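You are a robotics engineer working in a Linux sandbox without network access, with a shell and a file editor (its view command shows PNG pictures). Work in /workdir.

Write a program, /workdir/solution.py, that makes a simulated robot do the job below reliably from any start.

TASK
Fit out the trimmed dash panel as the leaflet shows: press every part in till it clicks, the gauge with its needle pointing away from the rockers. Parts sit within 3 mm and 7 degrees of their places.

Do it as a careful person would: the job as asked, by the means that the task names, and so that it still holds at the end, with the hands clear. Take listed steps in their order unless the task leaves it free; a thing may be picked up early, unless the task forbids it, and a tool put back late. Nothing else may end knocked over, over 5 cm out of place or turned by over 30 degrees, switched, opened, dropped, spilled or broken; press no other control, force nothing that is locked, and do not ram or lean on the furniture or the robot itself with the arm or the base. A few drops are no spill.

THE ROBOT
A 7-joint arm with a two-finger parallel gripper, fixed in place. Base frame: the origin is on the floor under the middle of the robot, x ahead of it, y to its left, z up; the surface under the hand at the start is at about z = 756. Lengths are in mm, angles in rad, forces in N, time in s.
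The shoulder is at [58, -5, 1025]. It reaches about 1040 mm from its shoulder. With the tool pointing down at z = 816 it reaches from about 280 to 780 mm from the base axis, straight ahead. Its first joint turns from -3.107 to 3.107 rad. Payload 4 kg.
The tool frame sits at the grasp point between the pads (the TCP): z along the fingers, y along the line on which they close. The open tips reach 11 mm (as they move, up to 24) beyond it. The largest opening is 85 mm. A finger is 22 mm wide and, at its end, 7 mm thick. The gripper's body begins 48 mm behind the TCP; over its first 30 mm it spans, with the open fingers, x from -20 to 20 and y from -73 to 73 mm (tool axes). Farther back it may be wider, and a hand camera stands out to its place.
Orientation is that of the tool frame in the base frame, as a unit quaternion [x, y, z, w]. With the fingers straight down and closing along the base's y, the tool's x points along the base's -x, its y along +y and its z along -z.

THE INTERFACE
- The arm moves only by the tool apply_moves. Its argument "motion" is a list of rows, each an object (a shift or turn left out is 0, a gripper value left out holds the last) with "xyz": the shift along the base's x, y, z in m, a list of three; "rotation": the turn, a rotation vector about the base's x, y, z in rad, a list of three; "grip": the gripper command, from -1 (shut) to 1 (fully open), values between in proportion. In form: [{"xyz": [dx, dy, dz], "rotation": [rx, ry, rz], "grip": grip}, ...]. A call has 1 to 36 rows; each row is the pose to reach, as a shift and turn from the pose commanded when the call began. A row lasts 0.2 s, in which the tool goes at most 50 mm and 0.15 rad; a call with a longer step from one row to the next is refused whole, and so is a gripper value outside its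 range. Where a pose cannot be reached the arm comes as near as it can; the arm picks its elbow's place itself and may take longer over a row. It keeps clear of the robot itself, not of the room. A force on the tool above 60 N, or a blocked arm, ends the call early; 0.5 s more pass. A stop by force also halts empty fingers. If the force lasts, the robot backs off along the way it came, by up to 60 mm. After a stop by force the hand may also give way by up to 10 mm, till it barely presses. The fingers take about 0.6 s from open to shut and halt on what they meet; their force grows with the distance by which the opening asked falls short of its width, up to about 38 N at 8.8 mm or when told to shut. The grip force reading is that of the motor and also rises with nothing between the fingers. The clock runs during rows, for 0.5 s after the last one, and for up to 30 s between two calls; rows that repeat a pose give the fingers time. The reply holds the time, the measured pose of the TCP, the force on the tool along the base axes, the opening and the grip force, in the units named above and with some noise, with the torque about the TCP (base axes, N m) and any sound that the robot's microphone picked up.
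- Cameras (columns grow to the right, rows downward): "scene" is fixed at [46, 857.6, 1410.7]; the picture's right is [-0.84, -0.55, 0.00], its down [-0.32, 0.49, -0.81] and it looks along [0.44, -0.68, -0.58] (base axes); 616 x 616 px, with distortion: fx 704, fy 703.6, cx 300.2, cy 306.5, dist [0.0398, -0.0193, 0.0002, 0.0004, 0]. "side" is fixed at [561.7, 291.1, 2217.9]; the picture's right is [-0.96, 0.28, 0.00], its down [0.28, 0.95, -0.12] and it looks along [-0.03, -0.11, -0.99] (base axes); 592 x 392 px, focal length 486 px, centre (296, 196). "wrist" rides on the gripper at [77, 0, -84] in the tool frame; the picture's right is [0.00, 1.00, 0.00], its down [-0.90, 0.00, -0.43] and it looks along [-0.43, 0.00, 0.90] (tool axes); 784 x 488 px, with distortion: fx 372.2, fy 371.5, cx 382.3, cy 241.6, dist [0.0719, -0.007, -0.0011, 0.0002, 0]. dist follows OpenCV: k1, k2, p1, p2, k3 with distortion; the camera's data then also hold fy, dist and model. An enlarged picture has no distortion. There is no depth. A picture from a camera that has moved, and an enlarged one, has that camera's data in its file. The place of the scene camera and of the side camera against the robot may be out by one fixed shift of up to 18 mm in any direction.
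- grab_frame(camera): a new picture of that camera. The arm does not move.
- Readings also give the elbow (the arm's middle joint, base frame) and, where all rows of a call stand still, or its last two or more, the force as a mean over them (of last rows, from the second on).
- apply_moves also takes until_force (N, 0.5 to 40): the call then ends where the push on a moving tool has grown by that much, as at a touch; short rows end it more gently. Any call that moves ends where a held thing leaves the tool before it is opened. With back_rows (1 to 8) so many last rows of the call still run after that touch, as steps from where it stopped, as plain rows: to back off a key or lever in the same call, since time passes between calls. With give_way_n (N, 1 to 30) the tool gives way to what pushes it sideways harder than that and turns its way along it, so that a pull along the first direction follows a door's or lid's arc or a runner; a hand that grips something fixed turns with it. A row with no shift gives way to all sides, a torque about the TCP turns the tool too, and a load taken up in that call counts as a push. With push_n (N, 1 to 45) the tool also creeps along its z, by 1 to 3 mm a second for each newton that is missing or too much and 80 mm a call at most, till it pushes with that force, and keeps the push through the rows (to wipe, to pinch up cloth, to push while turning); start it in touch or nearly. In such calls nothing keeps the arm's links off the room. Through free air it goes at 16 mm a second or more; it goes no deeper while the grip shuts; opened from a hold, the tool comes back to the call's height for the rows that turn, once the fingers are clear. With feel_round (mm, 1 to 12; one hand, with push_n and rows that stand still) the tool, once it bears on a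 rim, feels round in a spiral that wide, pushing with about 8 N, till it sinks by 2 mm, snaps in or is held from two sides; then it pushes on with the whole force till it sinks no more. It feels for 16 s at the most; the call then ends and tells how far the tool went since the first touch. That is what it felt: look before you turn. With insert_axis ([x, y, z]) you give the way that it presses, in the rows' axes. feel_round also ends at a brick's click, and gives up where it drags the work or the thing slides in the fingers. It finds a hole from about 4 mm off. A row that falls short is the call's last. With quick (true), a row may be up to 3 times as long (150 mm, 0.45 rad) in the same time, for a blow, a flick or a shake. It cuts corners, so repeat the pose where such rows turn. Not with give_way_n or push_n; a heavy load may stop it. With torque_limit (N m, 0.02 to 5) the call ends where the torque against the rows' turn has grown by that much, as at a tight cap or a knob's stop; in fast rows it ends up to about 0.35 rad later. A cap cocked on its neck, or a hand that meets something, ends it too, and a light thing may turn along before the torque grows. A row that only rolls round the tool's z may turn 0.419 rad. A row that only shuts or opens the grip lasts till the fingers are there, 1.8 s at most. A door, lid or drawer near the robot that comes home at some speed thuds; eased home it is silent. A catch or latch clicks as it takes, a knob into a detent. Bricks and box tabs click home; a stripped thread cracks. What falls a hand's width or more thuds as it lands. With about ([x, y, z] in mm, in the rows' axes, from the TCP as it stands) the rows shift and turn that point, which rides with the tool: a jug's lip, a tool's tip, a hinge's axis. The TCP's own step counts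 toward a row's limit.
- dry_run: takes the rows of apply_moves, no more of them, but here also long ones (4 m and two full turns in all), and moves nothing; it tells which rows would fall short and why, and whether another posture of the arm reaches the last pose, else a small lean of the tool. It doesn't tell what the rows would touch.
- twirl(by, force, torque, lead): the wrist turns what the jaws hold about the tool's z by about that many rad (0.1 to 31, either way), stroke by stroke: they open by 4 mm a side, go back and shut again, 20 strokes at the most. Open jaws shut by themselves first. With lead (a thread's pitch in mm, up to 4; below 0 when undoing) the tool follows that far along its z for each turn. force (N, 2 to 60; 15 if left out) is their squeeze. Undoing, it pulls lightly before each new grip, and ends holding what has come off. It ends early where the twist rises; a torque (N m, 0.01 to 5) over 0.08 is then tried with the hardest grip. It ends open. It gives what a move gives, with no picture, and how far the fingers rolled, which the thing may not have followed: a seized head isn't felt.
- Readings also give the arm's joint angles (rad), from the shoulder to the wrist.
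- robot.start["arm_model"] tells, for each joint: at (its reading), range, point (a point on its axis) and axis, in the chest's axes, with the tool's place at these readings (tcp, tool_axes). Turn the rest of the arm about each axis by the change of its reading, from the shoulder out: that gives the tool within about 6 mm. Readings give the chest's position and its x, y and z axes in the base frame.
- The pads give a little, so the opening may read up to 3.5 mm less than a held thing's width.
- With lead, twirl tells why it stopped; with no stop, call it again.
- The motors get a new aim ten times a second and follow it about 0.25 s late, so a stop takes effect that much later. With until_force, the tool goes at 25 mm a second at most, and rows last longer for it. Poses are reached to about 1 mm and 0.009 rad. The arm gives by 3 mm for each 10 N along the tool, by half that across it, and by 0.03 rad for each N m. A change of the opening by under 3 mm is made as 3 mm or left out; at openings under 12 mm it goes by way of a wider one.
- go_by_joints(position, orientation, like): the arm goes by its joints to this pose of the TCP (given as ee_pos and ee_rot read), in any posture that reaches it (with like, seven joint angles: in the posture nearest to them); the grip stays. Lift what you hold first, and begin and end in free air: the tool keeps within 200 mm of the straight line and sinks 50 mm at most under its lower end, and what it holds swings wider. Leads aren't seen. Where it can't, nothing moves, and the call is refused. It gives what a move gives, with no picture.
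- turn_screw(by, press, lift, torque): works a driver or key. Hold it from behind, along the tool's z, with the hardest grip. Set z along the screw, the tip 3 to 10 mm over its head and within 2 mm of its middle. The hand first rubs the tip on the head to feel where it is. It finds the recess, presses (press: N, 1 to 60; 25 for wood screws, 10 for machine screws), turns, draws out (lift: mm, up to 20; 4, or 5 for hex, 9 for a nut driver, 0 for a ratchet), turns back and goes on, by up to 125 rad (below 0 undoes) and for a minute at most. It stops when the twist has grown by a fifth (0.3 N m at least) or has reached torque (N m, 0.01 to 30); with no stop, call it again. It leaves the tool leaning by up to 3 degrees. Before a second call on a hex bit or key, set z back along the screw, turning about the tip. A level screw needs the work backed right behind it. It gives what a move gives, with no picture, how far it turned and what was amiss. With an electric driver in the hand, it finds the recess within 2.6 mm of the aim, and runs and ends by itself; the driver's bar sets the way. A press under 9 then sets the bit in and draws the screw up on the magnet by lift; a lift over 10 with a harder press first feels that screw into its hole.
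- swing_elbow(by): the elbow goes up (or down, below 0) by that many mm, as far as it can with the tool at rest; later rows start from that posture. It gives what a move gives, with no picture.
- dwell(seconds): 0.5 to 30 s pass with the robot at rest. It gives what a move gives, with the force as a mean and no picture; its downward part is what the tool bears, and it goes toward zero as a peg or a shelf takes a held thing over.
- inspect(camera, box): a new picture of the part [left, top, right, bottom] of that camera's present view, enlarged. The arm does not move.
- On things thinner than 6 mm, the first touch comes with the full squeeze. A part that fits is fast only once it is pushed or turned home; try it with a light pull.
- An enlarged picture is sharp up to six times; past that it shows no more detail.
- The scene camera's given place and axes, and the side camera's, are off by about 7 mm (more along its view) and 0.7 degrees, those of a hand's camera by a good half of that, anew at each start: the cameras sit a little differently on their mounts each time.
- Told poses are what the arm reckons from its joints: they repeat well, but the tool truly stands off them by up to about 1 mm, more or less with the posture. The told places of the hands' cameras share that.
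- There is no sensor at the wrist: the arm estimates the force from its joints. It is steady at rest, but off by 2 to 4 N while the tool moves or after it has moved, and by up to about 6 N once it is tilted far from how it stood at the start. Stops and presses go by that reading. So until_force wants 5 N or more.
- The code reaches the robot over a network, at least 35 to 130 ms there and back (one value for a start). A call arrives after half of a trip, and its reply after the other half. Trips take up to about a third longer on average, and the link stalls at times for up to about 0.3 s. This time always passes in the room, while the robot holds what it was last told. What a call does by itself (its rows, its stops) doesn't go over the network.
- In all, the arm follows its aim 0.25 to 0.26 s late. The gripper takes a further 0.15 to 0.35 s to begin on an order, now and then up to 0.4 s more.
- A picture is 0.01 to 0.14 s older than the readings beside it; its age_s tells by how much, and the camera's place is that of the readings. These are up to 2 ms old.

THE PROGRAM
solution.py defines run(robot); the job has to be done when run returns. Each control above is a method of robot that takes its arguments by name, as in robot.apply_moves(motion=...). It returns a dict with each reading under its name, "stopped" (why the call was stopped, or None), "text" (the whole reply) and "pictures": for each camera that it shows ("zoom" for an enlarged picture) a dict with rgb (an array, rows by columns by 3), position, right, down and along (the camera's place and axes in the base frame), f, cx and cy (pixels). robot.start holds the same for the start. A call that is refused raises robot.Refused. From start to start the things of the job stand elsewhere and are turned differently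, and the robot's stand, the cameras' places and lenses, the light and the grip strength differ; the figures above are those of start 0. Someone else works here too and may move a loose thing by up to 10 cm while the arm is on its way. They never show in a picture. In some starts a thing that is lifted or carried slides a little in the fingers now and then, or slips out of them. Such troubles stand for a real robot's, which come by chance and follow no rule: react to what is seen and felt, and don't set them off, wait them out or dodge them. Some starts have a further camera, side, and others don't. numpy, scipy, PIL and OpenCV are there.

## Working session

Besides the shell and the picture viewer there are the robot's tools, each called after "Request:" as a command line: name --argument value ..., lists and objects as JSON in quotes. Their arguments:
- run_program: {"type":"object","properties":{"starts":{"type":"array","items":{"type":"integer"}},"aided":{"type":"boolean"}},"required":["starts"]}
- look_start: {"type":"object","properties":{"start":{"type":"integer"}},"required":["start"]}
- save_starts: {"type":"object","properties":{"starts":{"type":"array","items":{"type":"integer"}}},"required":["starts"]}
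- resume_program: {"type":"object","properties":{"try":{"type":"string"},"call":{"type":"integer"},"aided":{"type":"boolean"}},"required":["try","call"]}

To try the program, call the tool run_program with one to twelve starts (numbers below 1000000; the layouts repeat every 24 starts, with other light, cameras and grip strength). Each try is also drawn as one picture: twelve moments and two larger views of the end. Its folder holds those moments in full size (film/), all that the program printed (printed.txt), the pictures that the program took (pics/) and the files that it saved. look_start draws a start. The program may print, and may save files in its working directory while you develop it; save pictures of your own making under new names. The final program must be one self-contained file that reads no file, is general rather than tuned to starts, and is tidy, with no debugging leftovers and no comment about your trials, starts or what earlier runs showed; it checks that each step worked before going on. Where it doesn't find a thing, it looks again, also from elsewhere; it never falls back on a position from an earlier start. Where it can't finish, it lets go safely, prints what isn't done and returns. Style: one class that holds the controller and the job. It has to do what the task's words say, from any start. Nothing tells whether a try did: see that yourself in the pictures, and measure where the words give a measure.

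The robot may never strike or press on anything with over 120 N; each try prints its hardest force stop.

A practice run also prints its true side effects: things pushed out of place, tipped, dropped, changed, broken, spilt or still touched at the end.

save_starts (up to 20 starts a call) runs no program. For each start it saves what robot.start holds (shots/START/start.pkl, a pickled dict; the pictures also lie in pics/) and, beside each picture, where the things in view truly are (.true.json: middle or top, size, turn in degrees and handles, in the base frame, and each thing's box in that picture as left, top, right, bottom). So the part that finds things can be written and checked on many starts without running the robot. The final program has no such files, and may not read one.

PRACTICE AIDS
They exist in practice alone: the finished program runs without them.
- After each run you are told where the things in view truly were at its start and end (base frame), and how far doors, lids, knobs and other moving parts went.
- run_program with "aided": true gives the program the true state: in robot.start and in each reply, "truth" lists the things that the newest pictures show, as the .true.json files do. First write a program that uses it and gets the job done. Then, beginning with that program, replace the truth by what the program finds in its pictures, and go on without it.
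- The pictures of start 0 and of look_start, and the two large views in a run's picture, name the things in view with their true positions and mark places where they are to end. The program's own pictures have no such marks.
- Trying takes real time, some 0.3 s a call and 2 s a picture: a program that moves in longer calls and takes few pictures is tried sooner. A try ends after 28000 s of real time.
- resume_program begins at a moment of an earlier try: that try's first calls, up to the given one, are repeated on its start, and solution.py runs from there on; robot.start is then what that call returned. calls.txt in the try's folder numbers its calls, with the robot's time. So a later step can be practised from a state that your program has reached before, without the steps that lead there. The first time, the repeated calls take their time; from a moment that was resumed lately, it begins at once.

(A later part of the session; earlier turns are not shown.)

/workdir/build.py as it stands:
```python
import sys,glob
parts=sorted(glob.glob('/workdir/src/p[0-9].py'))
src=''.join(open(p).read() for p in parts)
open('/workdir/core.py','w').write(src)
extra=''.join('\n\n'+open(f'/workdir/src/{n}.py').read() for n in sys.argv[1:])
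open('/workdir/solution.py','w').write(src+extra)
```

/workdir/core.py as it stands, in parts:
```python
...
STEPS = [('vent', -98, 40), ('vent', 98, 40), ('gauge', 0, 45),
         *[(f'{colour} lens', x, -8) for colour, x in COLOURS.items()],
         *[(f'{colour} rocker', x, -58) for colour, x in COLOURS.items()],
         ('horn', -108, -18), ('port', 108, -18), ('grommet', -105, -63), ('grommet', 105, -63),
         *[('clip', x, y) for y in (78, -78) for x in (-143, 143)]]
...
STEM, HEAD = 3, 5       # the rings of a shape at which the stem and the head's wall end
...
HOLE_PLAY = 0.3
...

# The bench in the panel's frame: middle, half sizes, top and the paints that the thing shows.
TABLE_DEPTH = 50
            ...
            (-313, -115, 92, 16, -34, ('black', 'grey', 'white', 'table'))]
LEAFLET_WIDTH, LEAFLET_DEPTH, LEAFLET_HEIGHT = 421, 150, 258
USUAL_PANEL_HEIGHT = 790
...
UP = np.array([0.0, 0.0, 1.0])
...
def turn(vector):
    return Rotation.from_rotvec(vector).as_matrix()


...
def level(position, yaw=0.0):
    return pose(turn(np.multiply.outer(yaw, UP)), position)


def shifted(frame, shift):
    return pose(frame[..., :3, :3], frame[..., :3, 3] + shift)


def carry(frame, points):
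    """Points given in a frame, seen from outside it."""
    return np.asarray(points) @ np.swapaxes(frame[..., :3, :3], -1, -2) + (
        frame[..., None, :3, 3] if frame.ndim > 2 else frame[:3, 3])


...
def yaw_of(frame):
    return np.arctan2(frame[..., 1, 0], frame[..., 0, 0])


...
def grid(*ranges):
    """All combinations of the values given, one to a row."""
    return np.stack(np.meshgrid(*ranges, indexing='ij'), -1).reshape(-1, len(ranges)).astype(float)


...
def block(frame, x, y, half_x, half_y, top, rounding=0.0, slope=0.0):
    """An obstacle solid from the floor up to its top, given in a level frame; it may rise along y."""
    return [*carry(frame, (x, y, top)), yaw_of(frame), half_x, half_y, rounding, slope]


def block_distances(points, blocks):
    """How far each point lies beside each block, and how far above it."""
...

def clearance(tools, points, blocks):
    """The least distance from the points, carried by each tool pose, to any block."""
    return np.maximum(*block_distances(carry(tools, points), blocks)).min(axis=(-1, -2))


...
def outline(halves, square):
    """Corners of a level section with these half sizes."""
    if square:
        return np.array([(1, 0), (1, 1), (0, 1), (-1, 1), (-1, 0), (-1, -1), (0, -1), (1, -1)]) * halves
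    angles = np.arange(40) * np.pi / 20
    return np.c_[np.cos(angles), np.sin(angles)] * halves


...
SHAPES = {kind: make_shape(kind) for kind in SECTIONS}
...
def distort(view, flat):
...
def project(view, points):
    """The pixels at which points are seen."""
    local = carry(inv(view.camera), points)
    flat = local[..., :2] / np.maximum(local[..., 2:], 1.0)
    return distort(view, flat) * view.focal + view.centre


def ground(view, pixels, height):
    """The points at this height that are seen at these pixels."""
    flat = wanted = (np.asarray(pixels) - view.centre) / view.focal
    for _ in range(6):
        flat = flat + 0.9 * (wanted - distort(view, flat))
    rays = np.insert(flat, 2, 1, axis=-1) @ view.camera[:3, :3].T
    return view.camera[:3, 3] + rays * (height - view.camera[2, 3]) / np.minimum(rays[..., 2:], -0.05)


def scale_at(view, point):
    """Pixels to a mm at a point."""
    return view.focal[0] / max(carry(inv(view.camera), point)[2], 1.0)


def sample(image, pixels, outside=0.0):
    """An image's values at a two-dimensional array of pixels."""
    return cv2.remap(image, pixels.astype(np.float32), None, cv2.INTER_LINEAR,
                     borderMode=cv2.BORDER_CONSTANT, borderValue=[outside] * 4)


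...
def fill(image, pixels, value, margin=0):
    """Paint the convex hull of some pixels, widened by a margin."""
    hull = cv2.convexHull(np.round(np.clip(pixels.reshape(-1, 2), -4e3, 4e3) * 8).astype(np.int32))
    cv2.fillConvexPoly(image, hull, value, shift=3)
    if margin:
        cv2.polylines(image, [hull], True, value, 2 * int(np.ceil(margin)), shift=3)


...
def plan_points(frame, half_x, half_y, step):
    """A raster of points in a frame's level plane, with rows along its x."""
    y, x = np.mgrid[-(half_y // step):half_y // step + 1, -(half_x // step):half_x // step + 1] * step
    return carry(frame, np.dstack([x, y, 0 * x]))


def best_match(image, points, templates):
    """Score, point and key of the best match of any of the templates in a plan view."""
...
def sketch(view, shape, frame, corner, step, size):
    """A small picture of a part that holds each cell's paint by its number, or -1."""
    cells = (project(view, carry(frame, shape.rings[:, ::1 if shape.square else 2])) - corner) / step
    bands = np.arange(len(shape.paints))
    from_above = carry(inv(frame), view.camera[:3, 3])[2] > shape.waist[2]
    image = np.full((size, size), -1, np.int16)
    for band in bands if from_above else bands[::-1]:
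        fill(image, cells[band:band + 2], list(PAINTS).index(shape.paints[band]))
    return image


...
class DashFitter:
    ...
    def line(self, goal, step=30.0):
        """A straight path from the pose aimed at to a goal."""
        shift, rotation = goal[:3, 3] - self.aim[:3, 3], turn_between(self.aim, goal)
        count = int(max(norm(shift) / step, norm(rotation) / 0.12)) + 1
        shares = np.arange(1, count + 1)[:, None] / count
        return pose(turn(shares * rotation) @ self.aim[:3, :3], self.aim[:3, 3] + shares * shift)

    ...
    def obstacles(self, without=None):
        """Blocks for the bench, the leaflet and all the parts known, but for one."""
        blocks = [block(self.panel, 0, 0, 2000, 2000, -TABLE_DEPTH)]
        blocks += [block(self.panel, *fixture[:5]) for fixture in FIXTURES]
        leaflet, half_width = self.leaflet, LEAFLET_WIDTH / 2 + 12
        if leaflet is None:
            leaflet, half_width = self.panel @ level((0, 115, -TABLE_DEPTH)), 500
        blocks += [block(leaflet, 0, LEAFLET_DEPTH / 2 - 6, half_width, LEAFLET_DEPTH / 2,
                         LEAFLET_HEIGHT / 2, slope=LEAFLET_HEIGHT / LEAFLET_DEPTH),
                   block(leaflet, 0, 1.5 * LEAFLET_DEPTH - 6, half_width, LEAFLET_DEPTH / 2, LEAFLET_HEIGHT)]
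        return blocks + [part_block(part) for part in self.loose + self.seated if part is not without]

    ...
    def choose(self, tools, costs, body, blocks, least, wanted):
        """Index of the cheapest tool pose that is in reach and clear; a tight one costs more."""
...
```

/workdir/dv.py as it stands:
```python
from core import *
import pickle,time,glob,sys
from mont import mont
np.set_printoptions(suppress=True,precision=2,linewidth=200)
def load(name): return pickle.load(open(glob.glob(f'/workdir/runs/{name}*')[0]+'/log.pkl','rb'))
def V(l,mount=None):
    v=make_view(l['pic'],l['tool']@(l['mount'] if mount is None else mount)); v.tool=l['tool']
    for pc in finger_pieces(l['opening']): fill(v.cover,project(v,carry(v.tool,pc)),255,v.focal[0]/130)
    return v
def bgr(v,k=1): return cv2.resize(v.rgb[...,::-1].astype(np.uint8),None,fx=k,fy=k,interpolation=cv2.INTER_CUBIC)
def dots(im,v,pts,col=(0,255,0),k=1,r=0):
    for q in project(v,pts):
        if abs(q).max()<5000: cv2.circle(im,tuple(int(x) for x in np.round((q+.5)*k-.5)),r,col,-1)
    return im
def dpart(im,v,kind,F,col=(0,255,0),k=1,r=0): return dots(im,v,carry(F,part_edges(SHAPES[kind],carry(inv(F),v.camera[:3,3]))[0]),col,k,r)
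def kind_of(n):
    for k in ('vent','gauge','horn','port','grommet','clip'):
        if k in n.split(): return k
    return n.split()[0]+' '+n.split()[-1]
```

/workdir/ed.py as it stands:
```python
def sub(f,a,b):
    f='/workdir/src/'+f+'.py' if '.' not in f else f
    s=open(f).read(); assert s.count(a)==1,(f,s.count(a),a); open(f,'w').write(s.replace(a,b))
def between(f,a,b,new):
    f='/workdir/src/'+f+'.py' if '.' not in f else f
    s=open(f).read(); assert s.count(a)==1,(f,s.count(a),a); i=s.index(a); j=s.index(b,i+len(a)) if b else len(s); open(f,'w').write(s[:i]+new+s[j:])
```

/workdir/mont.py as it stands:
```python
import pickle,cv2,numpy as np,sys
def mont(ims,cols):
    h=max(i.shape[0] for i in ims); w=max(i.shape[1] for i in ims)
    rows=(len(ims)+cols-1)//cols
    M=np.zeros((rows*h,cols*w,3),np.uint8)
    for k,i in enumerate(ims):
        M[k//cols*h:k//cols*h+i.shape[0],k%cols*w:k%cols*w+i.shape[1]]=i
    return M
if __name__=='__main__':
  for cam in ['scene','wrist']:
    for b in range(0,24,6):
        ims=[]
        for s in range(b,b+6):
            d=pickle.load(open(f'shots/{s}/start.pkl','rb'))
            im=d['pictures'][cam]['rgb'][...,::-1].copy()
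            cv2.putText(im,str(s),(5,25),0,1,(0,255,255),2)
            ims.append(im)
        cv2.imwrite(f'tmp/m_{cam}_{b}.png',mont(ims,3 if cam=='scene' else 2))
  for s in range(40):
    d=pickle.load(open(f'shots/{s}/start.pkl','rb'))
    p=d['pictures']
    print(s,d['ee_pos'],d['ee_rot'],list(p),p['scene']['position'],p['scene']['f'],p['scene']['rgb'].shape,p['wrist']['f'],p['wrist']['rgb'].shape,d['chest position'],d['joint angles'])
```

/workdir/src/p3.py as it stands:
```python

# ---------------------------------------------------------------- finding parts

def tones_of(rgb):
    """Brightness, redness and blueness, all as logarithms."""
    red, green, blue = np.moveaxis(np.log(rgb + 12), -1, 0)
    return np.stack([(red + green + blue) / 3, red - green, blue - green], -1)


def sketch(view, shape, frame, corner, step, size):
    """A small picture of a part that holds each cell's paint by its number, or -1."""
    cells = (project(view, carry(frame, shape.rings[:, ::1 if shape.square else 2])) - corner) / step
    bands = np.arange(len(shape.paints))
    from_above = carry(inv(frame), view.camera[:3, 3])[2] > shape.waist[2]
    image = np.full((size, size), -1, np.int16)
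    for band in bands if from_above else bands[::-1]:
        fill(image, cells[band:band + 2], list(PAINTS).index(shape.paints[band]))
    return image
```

View /workdir/tmp/a.png

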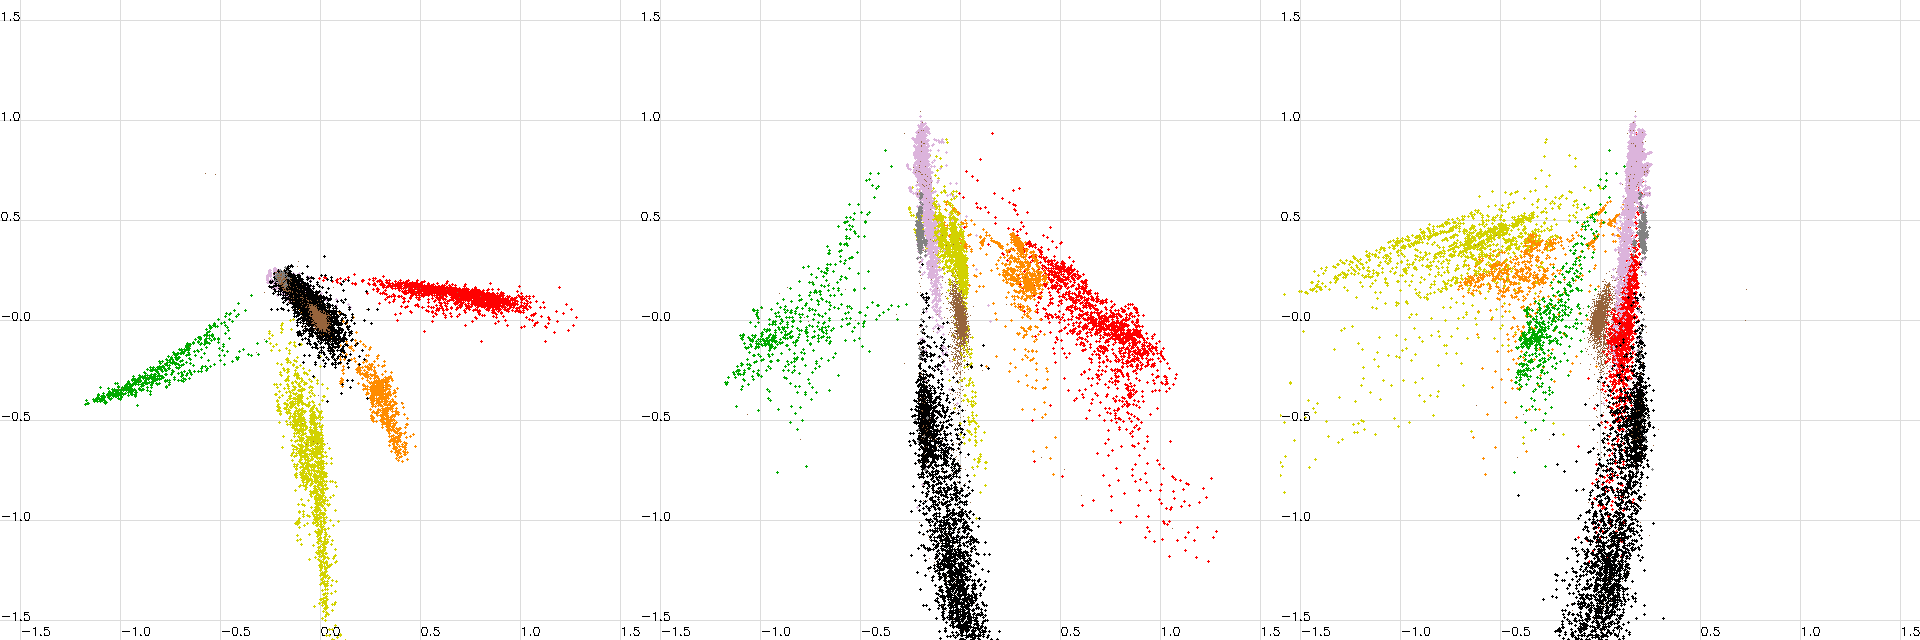

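```bash
cd /workdir && python - <<'E'
from ed import *
between('p1',"# The bench in the panel's frame","LEAFLET_WIDTH","""# How each paint looks against the table: a range of brightness and a line of tints (see tones_of).
PAINTS = {'table': [(-1.0, 0.3, (0.03, -0.03), (-0.06, 0.06)), (0.1, 0.4, (0, 0), (-0.1, 0.11))],
          'black': [(-4, -0.1, (-0.16, 0.16), (-0.21, 0.22)), (-4, -0.95, (-0.2, 0.2), (0.12, -0.12))],
          'grey': [(-0.25, 0.62, (-0.14, 0.13), (-0.21, 0.23))],
          'white': [(0.45, 3, (-0.13, 0.11), (-0.21, 0.21)), (0, 0.5, (-0.1, 0.08), (-0.17, 0.16))],
          'red': [(-4, 3, (0.2, 0.18), (1.3, 0.03))],
          'orange': [(-4, 3, (0.19, -0.24), (0.5, -0.85)), (0.5, 3, (-0.04, 0.03), (0.2, -0.25))],
          'yellow': [(-4, 3, (-0.11, -0.25), (0.05, -1.6))],
          'green': [(-4, 3, (-0.42, 0.02), (-1.2, -0.43))],
          'blue': [(-4, 3, (-0.33, 0.37), (-0.9, 1.1))],
          'chrome': []}
PANEL_TONE = (0.52, -0.19, 0.2)

# The bench in the panel's frame: middle, half sizes, top and the paints that the thing shows.
TABLE_DEPTH = 50
TABLE = (0, 135, 645, 346, -TABLE_DEPTH)
JIG_PAINTS = ('table', 'orange', 'yellow', 'black', 'grey', 'white')
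FIXTURES = [(313, -115, 92, 16, -34, ('table', 'black', 'grey', 'white')),
            (-311, -115, 90, 16, -34, ('table', 'black', 'grey', 'white')),
            (0, 0, 178, 113, -38, JIG_PAINTS),
            (0, 0, 96, 110, -24, JIG_PAINTS), (0, 0, 175, 50, -24, JIG_PAINTS),
            (0, 0, 160, 95, 0, JIG_PAINTS)]
""")
sub('p1',"def clearance(tools",'''def ray_hits(eye, rays, obstacle, floor, margin):
    """Whether rays from an eye meet a block, a margin larger, above the floor."""
    x, y, top, yaw, half_x, half_y, _, slope = obstacle
    frame = level((x, y, top), yaw)
    normals = np.array([(1, 0, 0), (-1, 0, 0), (0, 1, 0), (0, -1, 0), (0, -slope, 1), (0, 0, -1)])
    limits = np.array([half_x, half_x, half_y, half_y, 0, top - floor - margin]) + margin
    enter, leave = np.zeros(rays.shape[:-1], np.float32), np.full(rays.shape[:-1], 1e9, np.float32)
    for normal, room in zip(normals @ frame[:3, :3].T, limits - normals @ carry(inv(frame), eye)):
        rate = rays @ normal.astype(np.float32) + 1e-9
        enter = np.where(rate < 0, np.maximum(enter, room / rate), enter)
        leave = np.where(rate > 0, np.minimum(leave, room / rate), leave)
    return enter < leave


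def leaflet_blocks(foot, half_width):
    """The leaflet on its stand, from a frame in the middle of its bottom edge."""
    half_depth, slope = LEAFLET_DEPTH / 2, LEAFLET_HEIGHT / LEAFLET_DEPTH
    return [block(foot, 0, half_depth, half_width, half_depth, LEAFLET_HEIGHT / 2, slope=slope),
            block(foot, 0, 3 * half_depth, half_width, half_depth, LEAFLET_HEIGHT / 2, slope=-slope)]


def clearance(tools''')
between('p2',"def ground(view, pixels, height):","def scale_at",'''def rays_of(view, pixels):
    flat = wanted = (np.asarray(pixels) - view.centre) / view.focal
    for _ in range(6):
        flat = flat + 0.9 * (wanted - distort(view, flat))
    return np.insert(flat, 2, 1, axis=-1) @ view.camera[:3, :3].T


def at_height(view, rays, height):
    """The points at which rays from the camera come down to this height."""
    return view.camera[:3, 3] + rays * (height - view.camera[2, 3]) / np.minimum(rays[..., 2:], -0.05)


''')
between('p5',"        leaflet, half_width = self.leaflet","        return blocks + [part_block","""        blocks += self.leaflet
""")
E
cat >> src/p3.py <<'E'

def likeness(tones, paint):
    """How well tones, taken against the table's, agree with a paint: 0 to 1."""
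    brightness, redness, blueness = np.moveaxis(tones, -1, 0)
    result = np.zeros(brightness.shape, np.float32)
    for darkest, brightest, first, last in PAINTS[paint]:
        red, blue = redness - first[0], blueness - first[1]
        run_red, run_blue = last[0] - first[0], last[1] - first[1]
        run = run_red ** 2 + run_blue ** 2
        along = np.clip((red * run_red + blue * run_blue) / run, 0, 1)
        spread = 0.04 + 0.1 * run ** 0.5 * along + 0.03 * (run > 0.3)
        tint = ((red - along * run_red) ** 2 + (blue - along * run_blue) ** 2) / spread ** 2
        light = (brightness - np.clip(brightness, darkest, brightest)) ** 2 / 0.1 ** 2
        result = np.maximum(result, np.exp(-0.5 * (tint + light)))
    return result


def weigh_paints(view, panel, leaflet):
    """Store in the view what the bare bench would show, and how far each pixel speaks for each paint."""
    pixels = np.dstack(np.meshgrid(*(np.arange(0.5, side, 2) for side in view.size)))
    rays, table = rays_of(view, pixels).astype(np.float32), panel[2, 3] - TABLE_DEPTH

    def within(obstacle):
        return block_distances(at_height(view, rays, obstacle[2]), [obstacle])[0][..., 0] < 0

    def meets(obstacle):
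        return ray_hits(view.camera[:3, 3], rays, obstacle, table, 2.5)

    layers = [(True, table, ('table', 'black', 'grey')), (within(block(panel, *TABLE)), table, ('table',))]
    layers += [(meets(obstacle), table, tuple(PAINTS)) for obstacle in leaflet]
    layers += [(meets(block(panel, *row[:5])), panel[2, 3] + row[4], row[5]) for row in FIXTURES]
    layers += [(within(block(panel, 0, 0, 140, 75, 0, 17)), panel[2, 3], ('grey',))]
    layers += [(False, panel[2, 3], ('table', 'black', 'grey', 'orange'))]
    backdrop = np.zeros(rays.shape[:2], np.uint8)
    for number, (region, _, _) in enumerate(layers):
        backdrop[region] = number
    backdrop = cv2.resize(backdrop, view.size.tolist(), interpolation=cv2.INTER_NEAREST)
    for step in STEPS:
        hole = project(view, carry(panel, hole_corners(step)))
        fill(backdrop, hole, len(layers) - 1, scale_at(view, panel[:3, 3]))
    tones, free = tones_of(cv2.GaussianBlur(view.rgb, (0, 0), 0.7)), view.cover == 0
    on_table, on_face = free & (backdrop == 1), free & (backdrop == len(layers) - 2)
    if on_table.sum() > 0.3 * on_face.sum():
        tones -= np.median(tones[on_table], 0)
    elif on_face.any():
        tones -= np.median(tones[on_face], 0) - PANEL_TONE
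    likes = {paint: likeness(tones, paint) for paint in PAINTS}
    view.bare = np.choose(backdrop, [np.max([likes[paint] for paint in paints], 0) for _, _, paints in layers])
    view.evidence = {paint: free * (like - view.bare - 0.4 * (1 - np.maximum(like, view.bare)))
                     for paint, like in likes.items() if paint not in ('table', 'chrome')}
    view.support = np.array([height for _, height, _ in layers], np.float32)[backdrop]
    view.table_like = likes['table']


def match_leaflet(views, panel):
    """Score and pose of the leaflet's bottom edge: where the table ends behind the panel."""
    points = plan_points(panel @ level((0, 250, -TABLE_DEPTH)), 620, 150, 4)
    image = sum(sample((1 - 2 * view.table_like) * (view.cover == 0) * (view.support < panel[2, 3]),
                       project(view, points)) for view in views)
    templates = []
    for yaw in np.radians(np.arange(-21, 22, 1.5)):
        x, y, _ = np.moveaxis(plan_points(level((0, 0, 0), -yaw), 260, 130, 4), -1, 0)
        sheet = (abs(x) < LEAFLET_WIDTH / 2) & (y > 0) & (y < 30)
        around = (abs(x) < LEAFLET_WIDTH / 2 + 30) & (abs(y) < 30) & ~sheet
        templates.append((yaw, sheet / sheet.sum() - around / around.sum()))
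    score, point, yaw = best_match(np.pad(np.clip(image, -1, 1)[1:-1], ((1, 1), (0, 0))), points, templates)
    return score, level(point, yaw_of(panel) + yaw)


def rest_poses(shape, tipped):
    """The poses in which a part can rest on the plane z = 0, with its waist over the origin."""
    spins = np.radians(np.arange(0, 180, 15)) if shape.square else [0.0]
    turns = [turn(spin * UP) for spin in spins]
    if tipped:
        droop = 0.6 * (shape.halves[HEAD, 0] - shape.halves[STEM, 0]) / shape.stem_length
        turns += [axes @ turn([np.pi, 0, 0]) for axes in turns]
        turns += [turn(heading * UP) @ turn([0, np.pi / 2 - droop, 0]) @ turn(side * UP)
                  for heading in np.radians(np.arange(0, 360, 20))
                  for side in (0, np.pi / 2)[:1 + shape.square]]
    return [pose(axes, (*-(axes @ shape.waist)[:2], -(shape.corners @ axes[2]).min())) for axes in turns]


def explain_blob(view, blob, kinds, tipped):
    """Parts that could make a blob of pixels, the likeliest first."""
    rows, columns = np.nonzero(blob)
    middle = np.array([columns.mean(), rows.mean()])
    support = np.median(view.support[blob])
    place = at_height(view, rays_of(view, middle), support + 18)
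    step = max(1.0, 1.2 * scale_at(view, place))
    cell = step / scale_at(view, place)
    half = int(max(np.ptp(rows), np.ptp(columns)) / 2 / step + 30 / cell)
    pixels = middle + step * np.dstack(np.meshgrid(*[np.arange(-half, half + 1)] * 2))
    evidence = {paint: sample(image, pixels) for paint, image in view.evidence.items()}
    free = (sample(view.cover, pixels, 255) == 0).astype(np.float32)
    near = cv2.dilate(sample(blob.astype(np.uint8), pixels), np.ones((9, 9))) > 0
    shown = {paint for paint, image in evidence.items() if np.sum(image[near] > 0.4) * cell ** 2 > 12}
    guesses = []
    for shape in (SHAPES[kind] for kind in kinds):
        reach = int(1.35 * norm(shape.corners - shape.waist, axis=1).max() / cell)
        for rest in rest_poses(shape, tipped):
            if not shown & set(shape.paints[HEAD - 1:] if rest[2, 2] > -0.9 else shape.paints[:HEAD]):
                continue
            frame = shifted(rest, (*place[:2], support))
            waist = carry(frame, shape.waist)
            image = sketch(view, shape, frame, project(view, waist) - reach * step, step, 2 * reach + 1)
            masks = {paint: (image == number).astype(np.float32) for number, paint in enumerate(PAINTS)
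                     if paint in evidence and paint in shape.paints}
            scores = near * sum(cv2.filter2D(evidence[paint], -1, mask, borderType=cv2.BORDER_CONSTANT)
                                for paint, mask in masks.items())
            best, area = np.unravel_index(scores.argmax(), scores.shape), sum(masks.values())
            seen = cv2.filter2D(free, -1, area, borderType=cv2.BORDER_CONSTANT)[best]
            guesses.append(SimpleNamespace(
                kind=shape.kind, support=support, quality=scores[best] / max(seen, 1), seen=seen / area.sum(),
                score=scores[best] * cell ** 2 * (1 if rest[2, 2] > 0.9 else 0.93),
                pose=shifted(frame, at_height(view, rays_of(view, pixels[best]), waist[2]) - waist)))
    return sorted(guesses, key=lambda guess: -guess.score)


def find_parts(view, kinds, tipped):
    """The parts in a weighed view, each with its rivals for the same pixels."""
    strange = np.max(list(view.evidence.values()), 0) > 0.5
    strange = cv2.morphologyEx(strange.astype(np.uint8), cv2.MORPH_OPEN, np.ones((3, 3)))
    parts = []
    for _ in range(40):
        count, labels = cv2.connectedComponents(cv2.dilate(strange, np.ones((7, 7))))
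        sizes = np.bincount(labels[strange > 0], minlength=count)
        blob = (labels == sizes.argmax()) & (strange > 0)
        if sizes.max() < max(20, 25 * (view.focal[0] / (view.camera[2, 3] - view.support.min())) ** 2):
            break
        guesses = explain_blob(view, blob, kinds, tipped)
        if guesses and guesses[0].quality > 0.25 and guesses[0].score > 25:
            part = guesses[0]
            part.rivals = guesses[1:]
            parts.append(part)
            corners = carry(part.pose, SHAPES[part.kind].corners)
            fill(strange, project(view, corners), 0, 3 * scale_at(view, corners[0]))
            if strange[blob].sum() < 0.9 * sizes.max():
                continue
        strange[blob] = 0
    return parts

E
python - <<'E'
from ed import *
between('p2',"def hole_edges(steps, eye):","        ends = np.roll",'''def hole_corners(step):
    kind, *place = step
    corners = outline(SHAPES[kind].halves[STEM] + HOLE_PLAY, SHAPES[kind].square) + place
    return np.insert(corners, 2, 0, axis=1)


def hole_edges(steps, eye):
    """The edges of the holes for these steps that show from an eye in the panel's frame."""
    edges = []
    for corners in map(hole_corners, steps):
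''')
E
python build.py; cat > t4.py <<'E'
from dv import *
ims=[]; tipped=len(sys.argv)>1
for n in ('010_start0','010_start25'):
    L=load(n); P=L['panel']; vs=[V(l,L['mount']) for l in L['views'][4:]]; t=time.time()
    for v in vs: weigh_paints(v,P,leaflet_blocks(P@level((0,115,-50)),330))
    sc,F=match_leaflet(vs,P); print(sc,(inv(P)@F)[:3,3],np.degrees(yaw_of(inv(P)@F)),time.time()-t)
    T=L['start']['truth']
    for v in vs:
        t=time.time(); weigh_paints(v,P,leaflet_blocks(F,LEAFLET_WIDTH/2+8)); parts=find_parts(v,SHAPES,tipped); print('view',round(time.time()-t,2)); im=bgr(v); o=[]
        im[view_bad:=(v.bare<.3)&(v.cover==0),0]=255
        for p in parts:
            e=min([norm(np.array(t['centre'][:2])-p.pose[:2,3]) for t in T if kind_of(t['name'])==p.kind]+[99])
            o.append(f"{p.kind}{'' if p.pose[2,2]>.9 else '!'} q{p.quality:.2f} s{p.seen:.1f} e{e:.1f}"); dpart(im,v,p.kind,p.pose)
        print('; '.join(o)); dots(im,v,carry(F,grid(np.linspace(-210,210,60),[0],[0])),(0,0,255),r=1); ims.append(im)
cv2.imwrite('tmp/a.png',mont([ims[i] for i in (1,2,5,7)],2))
E
python t4.py
```

```text
1.593031 [  8. 222. -50.] -3.0000000000000098 0.7544262409210205
view 0.81
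gauge q0.67 s1.0 e0.3; blue rocker q0.70 s0.5 e99.0; green rocker q0.39 s1.0 e99.0; red rocker q0.37 s1.0 e1.1; horn q0.51 s1.0 e0.4; blue rocker q0.40 s0.4 e99.0
view 1.26
port q0.76 s1.0 e0.6; red rocker q0.40 s0.9 e1.7; yellow rocker q0.54 s0.7 e1.4; blue rocker q0.37 s1.0 e99.0; gauge q0.56 s0.5 e1.8; green rocker q0.28 s1.0 e99.0; grommet q0.93 s0.3 e99.0; red lens q0.64 s1.0 e1.3; yellow lens q0.58 s1.0 e0.8; blue lens q0.55 s1.0 e99.0; green lens q0.54 s1.0 e0.7
view 0.58
vent q0.52 s1.0 e0.5; grommet q0.58 s1.0 e1.5; grommet q0.41 s1.0 e1.1; clip q0.62 s1.0 e2.4
view 0.67
vent q0.56 s1.0 e0.4; vent q0.51 s1.0 e0.6; grommet q0.35 s1.0 e0.9; clip q0.69 s1.0 e1.8; clip q0.56 s1.0 e2.5; clip q0.61 s1.0 e1.5; clip q0.67 s1.0 e1.2
1.6213268 [ 36. 230. -50.] 5.999999999999999 0.663630485534668
view 0.85
gauge q0.82 s1.0 e1.3; blue rocker q0.58 s1.0 e99.0; red rocker q0.33 s1.0 e1.7; port q0.66 s1.0 e1.6; horn q0.35 s1.0 e0.7; red lens q0.65 s0.8 e1.4; yellow lens q0.62 s1.0 e0.7
view 0.81
gauge q0.66 s1.0 e1.2; yellow rocker q0.45 s1.0 e1.5; green rocker q0.34 s1.0 e99.0; red rocker q0.36 s1.0 e0.6; horn q0.35 s1.0 e1.0; green lens q0.64 s1.0 e1.1; blue lens q0.68 s1.0 e99.0; red lens q0.52 s1.0 e1.0; yellow lens q0.38 s1.0 e0.8
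view 0.78
vent q0.70 s0.8 e0.6; grommet q0.54 s1.0 e1.1; grommet q0.36 s1.0 e0.9; clip q0.78 s1.0 e0.2; clip q0.70 s1.0 e0.4; clip q0.64 s1.0 e0.5
view 0.65
vent q0.54 s1.0 e0.9; blue rocker q0.51 s1.0 e99.0; grommet q0.39 s1.0 e1.3; clip q0.63 s1.0 e0.2; clip q0.40 s1.0 e1.7
```

View /workdir/tmp/a.png

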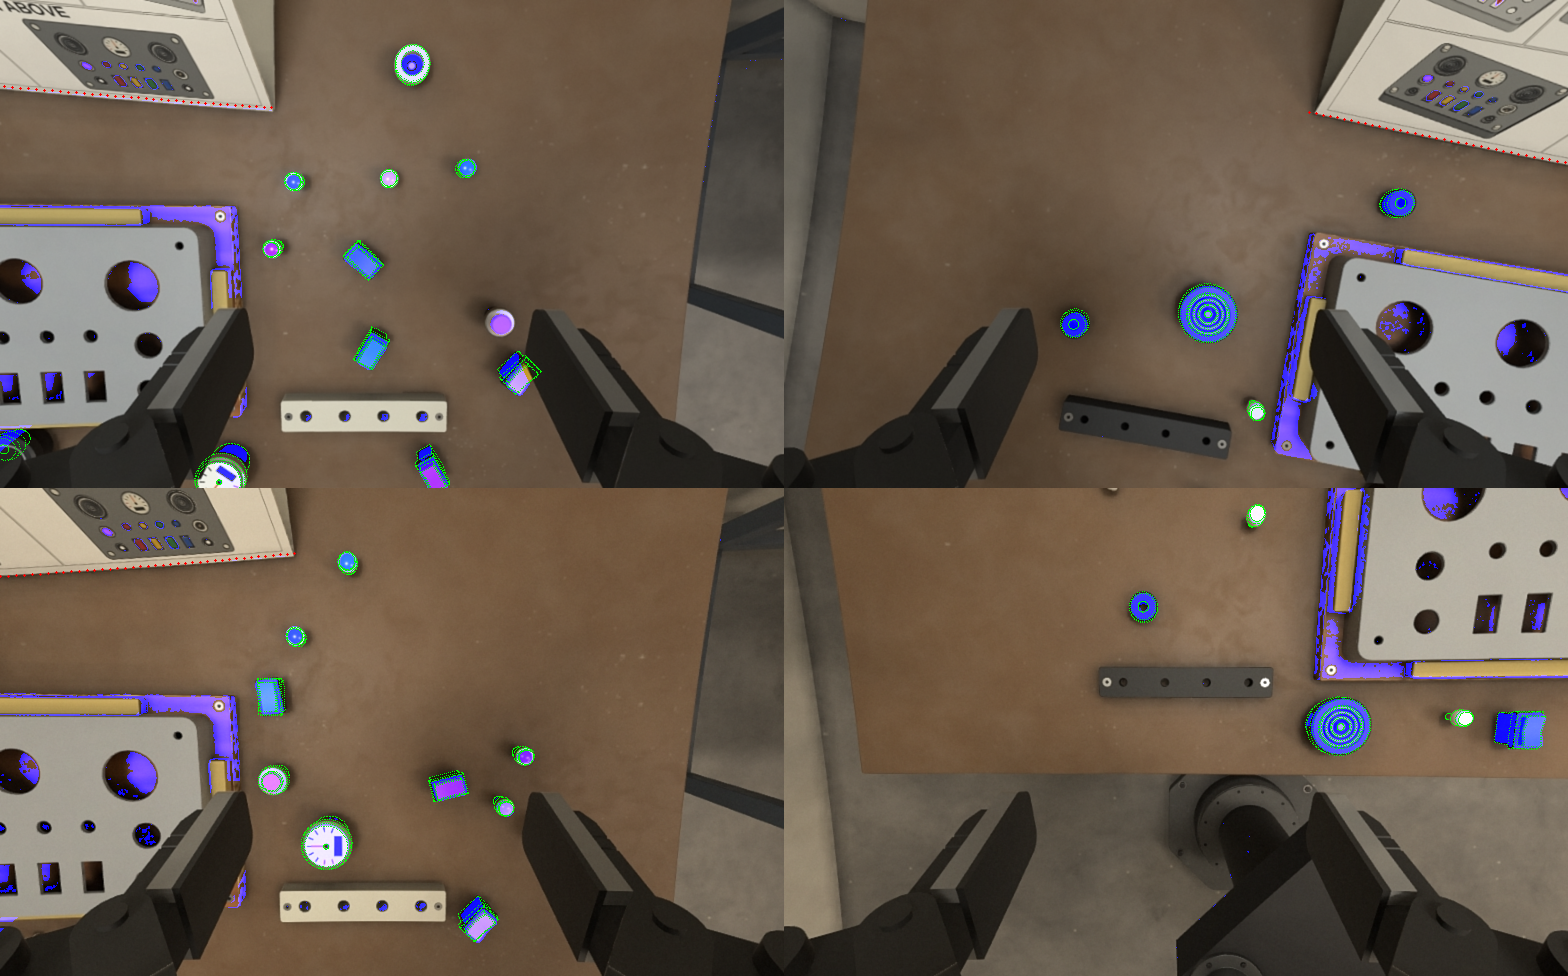

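```bash
cd /workdir && cat > t5.py <<'E'
from dv import *
L=load('010_start0'); P=L['panel']; ims=[]
for i,c in ((5,(500,322)),(4,(512,75)),(4,(530,137)),(5,(373,348)),(7,(312,97)),(5,(200,215))):
    v=V(L['views'][i],L['mount']); weigh_paints(v,P,leaflet_blocks(P@level((8,222,-50),-.05),220)); s=np.s_[c[1]-30:c[1]+30,c[0]-30:c[0]+30]
    T=tones_of(v.rgb); T-=np.median(T[v.table_like>.9],0); print(T[c[1],c[0]],T[c[1],c[0]+6],T[c[1]+8,c[0]])
    row=[v.rgb[s][...,::-1]]+[np.dstack([(x[s]+1)*127]*3) for x in (v.bare*2-1,v.evidence['black'],v.evidence['orange'],v.evidence['yellow'],v.evidence['green'],v.evidence['white'])]
    ims+=[cv2.resize(x.astype(np.uint8),None,fx=2.6,fy=2.6,interpolation=cv2.INTER_NEAREST) for x in row]
cv2.imwrite('tmp/a.png',mont(ims,7))
E
python t5.py
```

```text
[ 0.12  0.38 -0.38] [ 0.13  0.38 -0.36] [ 0.13  0.38 -0.39]
[ 0.18  0.4  -0.52] [ 0.17  0.4  -0.54] [ 0.07  0.43 -0.61]
[ 0.28  0.04 -0.98] [ 0.3   0.03 -0.92] [ 0.24  0.04 -1.1 ]
[-0.02 -0.98 -0.35] [-0.03 -0.99 -0.37] [ 0.05 -0.89 -0.31]
[-0.69 -0.09  0.08] [-0.48 -0.17  0.19] [-0.49 -0.17  0.17]
[ 0.1   0.12 -0.02] [ 0.13  0.12 -0.  ] [-0.05  0.08 -0.  ]
```

View /workdir/tmp/a.png

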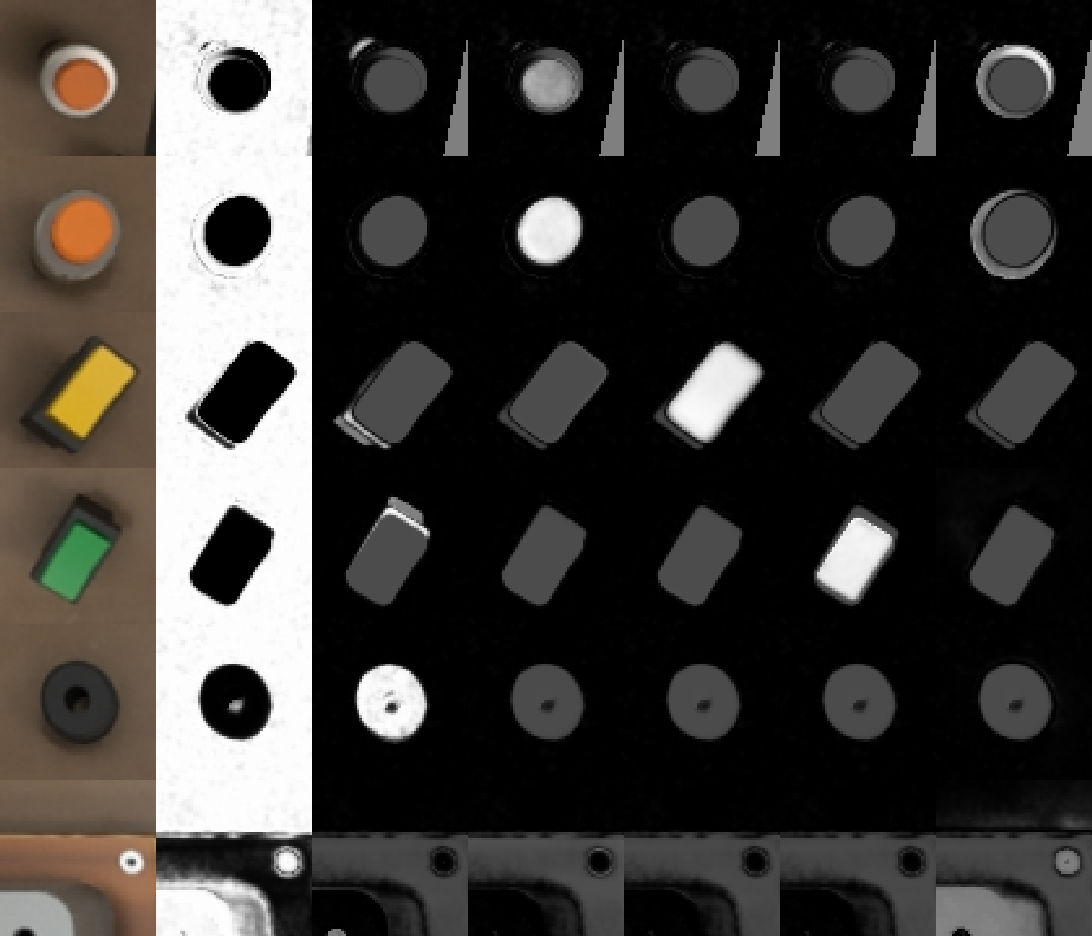

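```bash
cd /workdir && python - <<'E'
from ed import *
between('p1',"# How each paint looks","# The bench in","""# How each paint looks against the table (see tones_of): its range of brightness, the ends of its
# line of tints, and how far a tint strays from the line.
PAINTS = {'table': [(-1.0, 0.3, (0.03, -0.03), (-0.06, 0.06), 0.045), (0.1, 0.4, (0, 0), (-0.1, 0.11), 0.04)],
          'jig': [(-4, 0.5, (0.05, 0), (0.18, -0.1), 0.07)],
          'black': [(-4, -0.1, (-0.15, 0.15), (-0.21, 0.22), 0.05), (-4, -0.75, (-0.2, 0.2), (0.1, -0.1), 0.3)],
          'grey': [(-0.25, 0.62, (-0.14, 0.13), (-0.21, 0.23), 0.045)],
          'white': [(0.45, 3, (-0.13, 0.11), (-0.21, 0.21), 0.05), (0, 0.5, (-0.1, 0.08), (-0.17, 0.16), 0.04)],
          'red': [(-4, 3, (0.25, 0.18), (1.3, 0.03), 0.1)],
          'orange': [(-4, 3, (0.3, -0.33), (0.52, -0.85), 0.1), (0.5, 3, (-0.03, 0.02), (0.2, -0.25), 0.05)],
          'yellow': [(-4, 3, (-0.1, -0.35), (0.05, -1.6), 0.1)],
          'green': [(-4, 3, (-0.47, 0), (-1.2, -0.43), 0.11)],
          'blue': [(-4, 3, (-0.4, 0.45), (-0.9, 1.1), 0.11)],
          'chrome': []}
PANEL_TONE = (0.52, -0.19, 0.2)

""")
sub('p1',"JIG_PAINTS = ('table', 'orange',","JIG_PAINTS = ('table', 'jig', 'orange',")
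sub('p3',"for darkest, brightest, first, last in","for darkest, brightest, first, last, spread in")
between('p3',"        run = run_red","        tint =","""        along = np.clip((red * run_red + blue * run_blue) / (run_red ** 2 + run_blue ** 2), 0, 1)
""")
sub('p3',"('table', 'black', 'grey', 'orange'))]","('table', 'jig', 'black', 'grey'))]")
sub('p3',"- 0.4 * (1 -","- 0.3 * (1 -")
sub('p3',"not in ('table', 'chrome')","not in ('table', 'jig', 'chrome')")
sub('p3',"""    image = np.full((size, size), -1, np.int16)""","""    image = np.full((3 * size, 3 * size), -1, np.int16)""")
sub('p3',"""fill(image, cells[band:band + 2], list(PAINTS).index(shape.paints[band]))
    return image""","""fill(image, 3 * cells[band:band + 2], list(PAINTS).index(shape.paints[band]))
    return image[::3, ::3]""")
sub('p3',"if not shown & set(shape.paints[HEAD - 1:] if rest[2, 2] > -0.9 else shape.paints[:HEAD]):","if shape.paints[-2] not in shown and (rest[2, 2] > -0.9 or not shown & set(shape.paints[:HEAD])):")
E
python build.py; python t4.py; python t4.py 1 | grep -v '^view' | cut -c1-400;  python t4.py 1 | grep '^view' | tr '\n' ' '
```

```text
1.696586 [ 12. 222. -50.] -3.0000000000000098 0.729900598526001
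view 0.37
gauge q0.75 s1.0 e1.6; grommet q0.87 s0.8 e99.0; yellow rocker q0.36 s1.0 e0.9; green rocker q0.49 s1.0 e99.0; red rocker q0.45 s1.0 e1.2; horn q0.73 s1.0 e0.7; blue rocker q0.51 s0.5 e99.0; grommet q0.75 s0.6 e99.0
view 0.56
port q0.86 s1.0 e0.6; gauge q0.69 s0.5 e1.0; red rocker q0.57 s1.0 e1.2; yellow rocker q0.59 s0.7 e0.1; blue rocker q0.46 s1.0 e99.0; green rocker q0.40 s1.0 e99.0; horn q0.45 s1.0 e1.0; grommet q0.99 s0.3 e99.0; green lens q0.64 s1.0 e0.7; red lens q0.72 s1.0 e1.3; blue lens q0.62 s1.0 e99.0; yellow lens q0.62 s1.0 e0.6
view 0.2
vent q0.66 s1.0 e0.6; grommet q0.77 s1.0 e1.3; grommet q0.74 s1.0 e0.5; clip q0.73 s1.0 e1.4
view 0.24
vent q0.73 s1.0 e0.9; vent q0.68 s1.0 e0.6; grommet q0.64 s1.0 e1.3; clip q0.78 s1.0 e0.7; clip q0.66 s1.0 e2.4; clip q0.70 s1.0 e1.3; clip q0.76 s1.0 e1.3
1.728426 [ 36. 230. -50.] 5.999999999999999 0.649625301361084
view 0.41
gauge q0.84 s1.0 e1.3; blue rocker q0.69 s1.0 e99.0; port q0.78 s1.0 e0.6; red rocker q0.52 s1.0 e1.3; horn q0.61 s1.0 e0.6; yellow rocker q0.33 s1.0 e1.4; red lens q0.74 s0.8 e1.3; yellow lens q0.69 s1.0 e0.8
view 0.46
gauge q0.73 s1.0 e1.3; yellow rocker q0.57 s1.0 e0.9; red rocker q0.57 s1.0 e1.1; green rocker q0.49 s1.0 e99.0; horn q0.58 s1.0 e0.9; green lens q0.72 s1.0 e1.1; blue lens q0.74 s1.0 e99.0; red lens q0.62 s1.0 e0.2; yellow lens q0.46 s1.0 e0.6
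view 0.24
vent q0.37 s1.0 e0.7; vent q0.83 s0.8 e0.9; grommet q0.72 s1.0 e0.8; grommet q0.63 s1.0 e1.1; clip q0.88 s1.0 e0.1; clip q0.81 s1.0 e1.2; clip q0.77 s1.0 e0.4
view 0.24
vent q0.73 s1.0 e0.5; blue rocker q0.63 s1.0 e99.0; grommet q0.64 s1.0 e1.5; clip q0.75 s1.0 e0.1; clip q0.52 s1.0 e2.6
1.696586 [ 12. 222. -50.] -3.0000000000000098 0.6627261638641357
gauge q0.75 s1.0 e1.6; vent! q0.65 s0.4 e1.7; yellow rocker q0.36 s1.0 e0.9; green rocker q0.49 s1.0 e99.0; red rocker q0.45 s1.0 e1.2; horn q0.73 s1.0 e0.7; blue rocker q0.51 s0.5 e99.0
port q0.86 s1.0 e0.6; gauge q0.69 s0.5 e1.0; red rocker q0.57 s1.0 e1.2; yellow rocker q0.59 s0.7 e0.1; blue rocker q0.46 s1.0 e99.0; green rocker q0.40 s1.0 e99.0; horn q0.45 s1.0 e1.0; gauge! q0.93 s0.1 e99.0; green lens q0.64 s1.0 e0.7; red lens q0.72 s1.0 e1.3; blue lens q0.62 s1.0 e99.0; yellow lens q0.62 s1.0 e0.6
vent q0.66 s1.0 e0.6; grommet! q0.84 s1.0 e3.6; grommet! q0.81 s1.0 e2.6; clip q0.73 s1.0 e1.4
vent q0.73 s1.0 e0.9; vent q0.68 s1.0 e0.6; grommet! q0.75 s1.0 e1.2; clip q0.78 s1.0 e0.7; clip q0.66 s1.0 e2.4; clip q0.70 s1.0 e1.3; clip q0.76 s1.0 e1.3
1.728426 [ 36. 230. -50.] 5.999999999999999 0.678607702255249
gauge q0.84 s1.0 e1.3; blue rocker q0.69 s1.0 e99.0; port q0.78 s1.0 e0.6; red rocker q0.52 s1.0 e1.3; horn q0.61 s1.0 e0.6; yellow rocker q0.33 s1.0 e1.4; red lens q0.74 s0.8 e1.3; yellow lens q0.69 s1.0 e0.8; clip! q0.37 s0.3 e22.5
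gauge q0.73 s1.0 e1.3; yellow rocker q0.57 s1.0 e0.9; red rocker q0.57 s1.0 e1.1; green rocker q0.49 s1.0 e99.0; horn q0.58 s1.0 e0.9; green lens q0.72 s1.0 e1.1; blue lens q0.74 s1.0 e99.0; red lens q0.62 s1.0 e0.2; yellow lens q0.46 s1.0 e0.6
vent q0.37 s1.0 e0.7; vent q0.83 s0.8 e0.9; grommet! q0.79 s1.0 e2.6; grommet! q0.73 s1.0 e3.1; clip q0.88 s1.0 e0.1; clip q0.81 s1.0 e1.2; clip q0.77 s1.0 e0.4
vent q0.73 s1.0 e0.5; blue rocker q0.63 s1.0 e99.0; grommet! q0.68 s1.0 e2.0; clip q0.75 s1.0 e0.1; clip q0.52 s1.0 e2.6
view 2.73 view 5.13 view 1.88 view 1.85 view 3.02 view 3.03 view 2.02 view 1.64 
```

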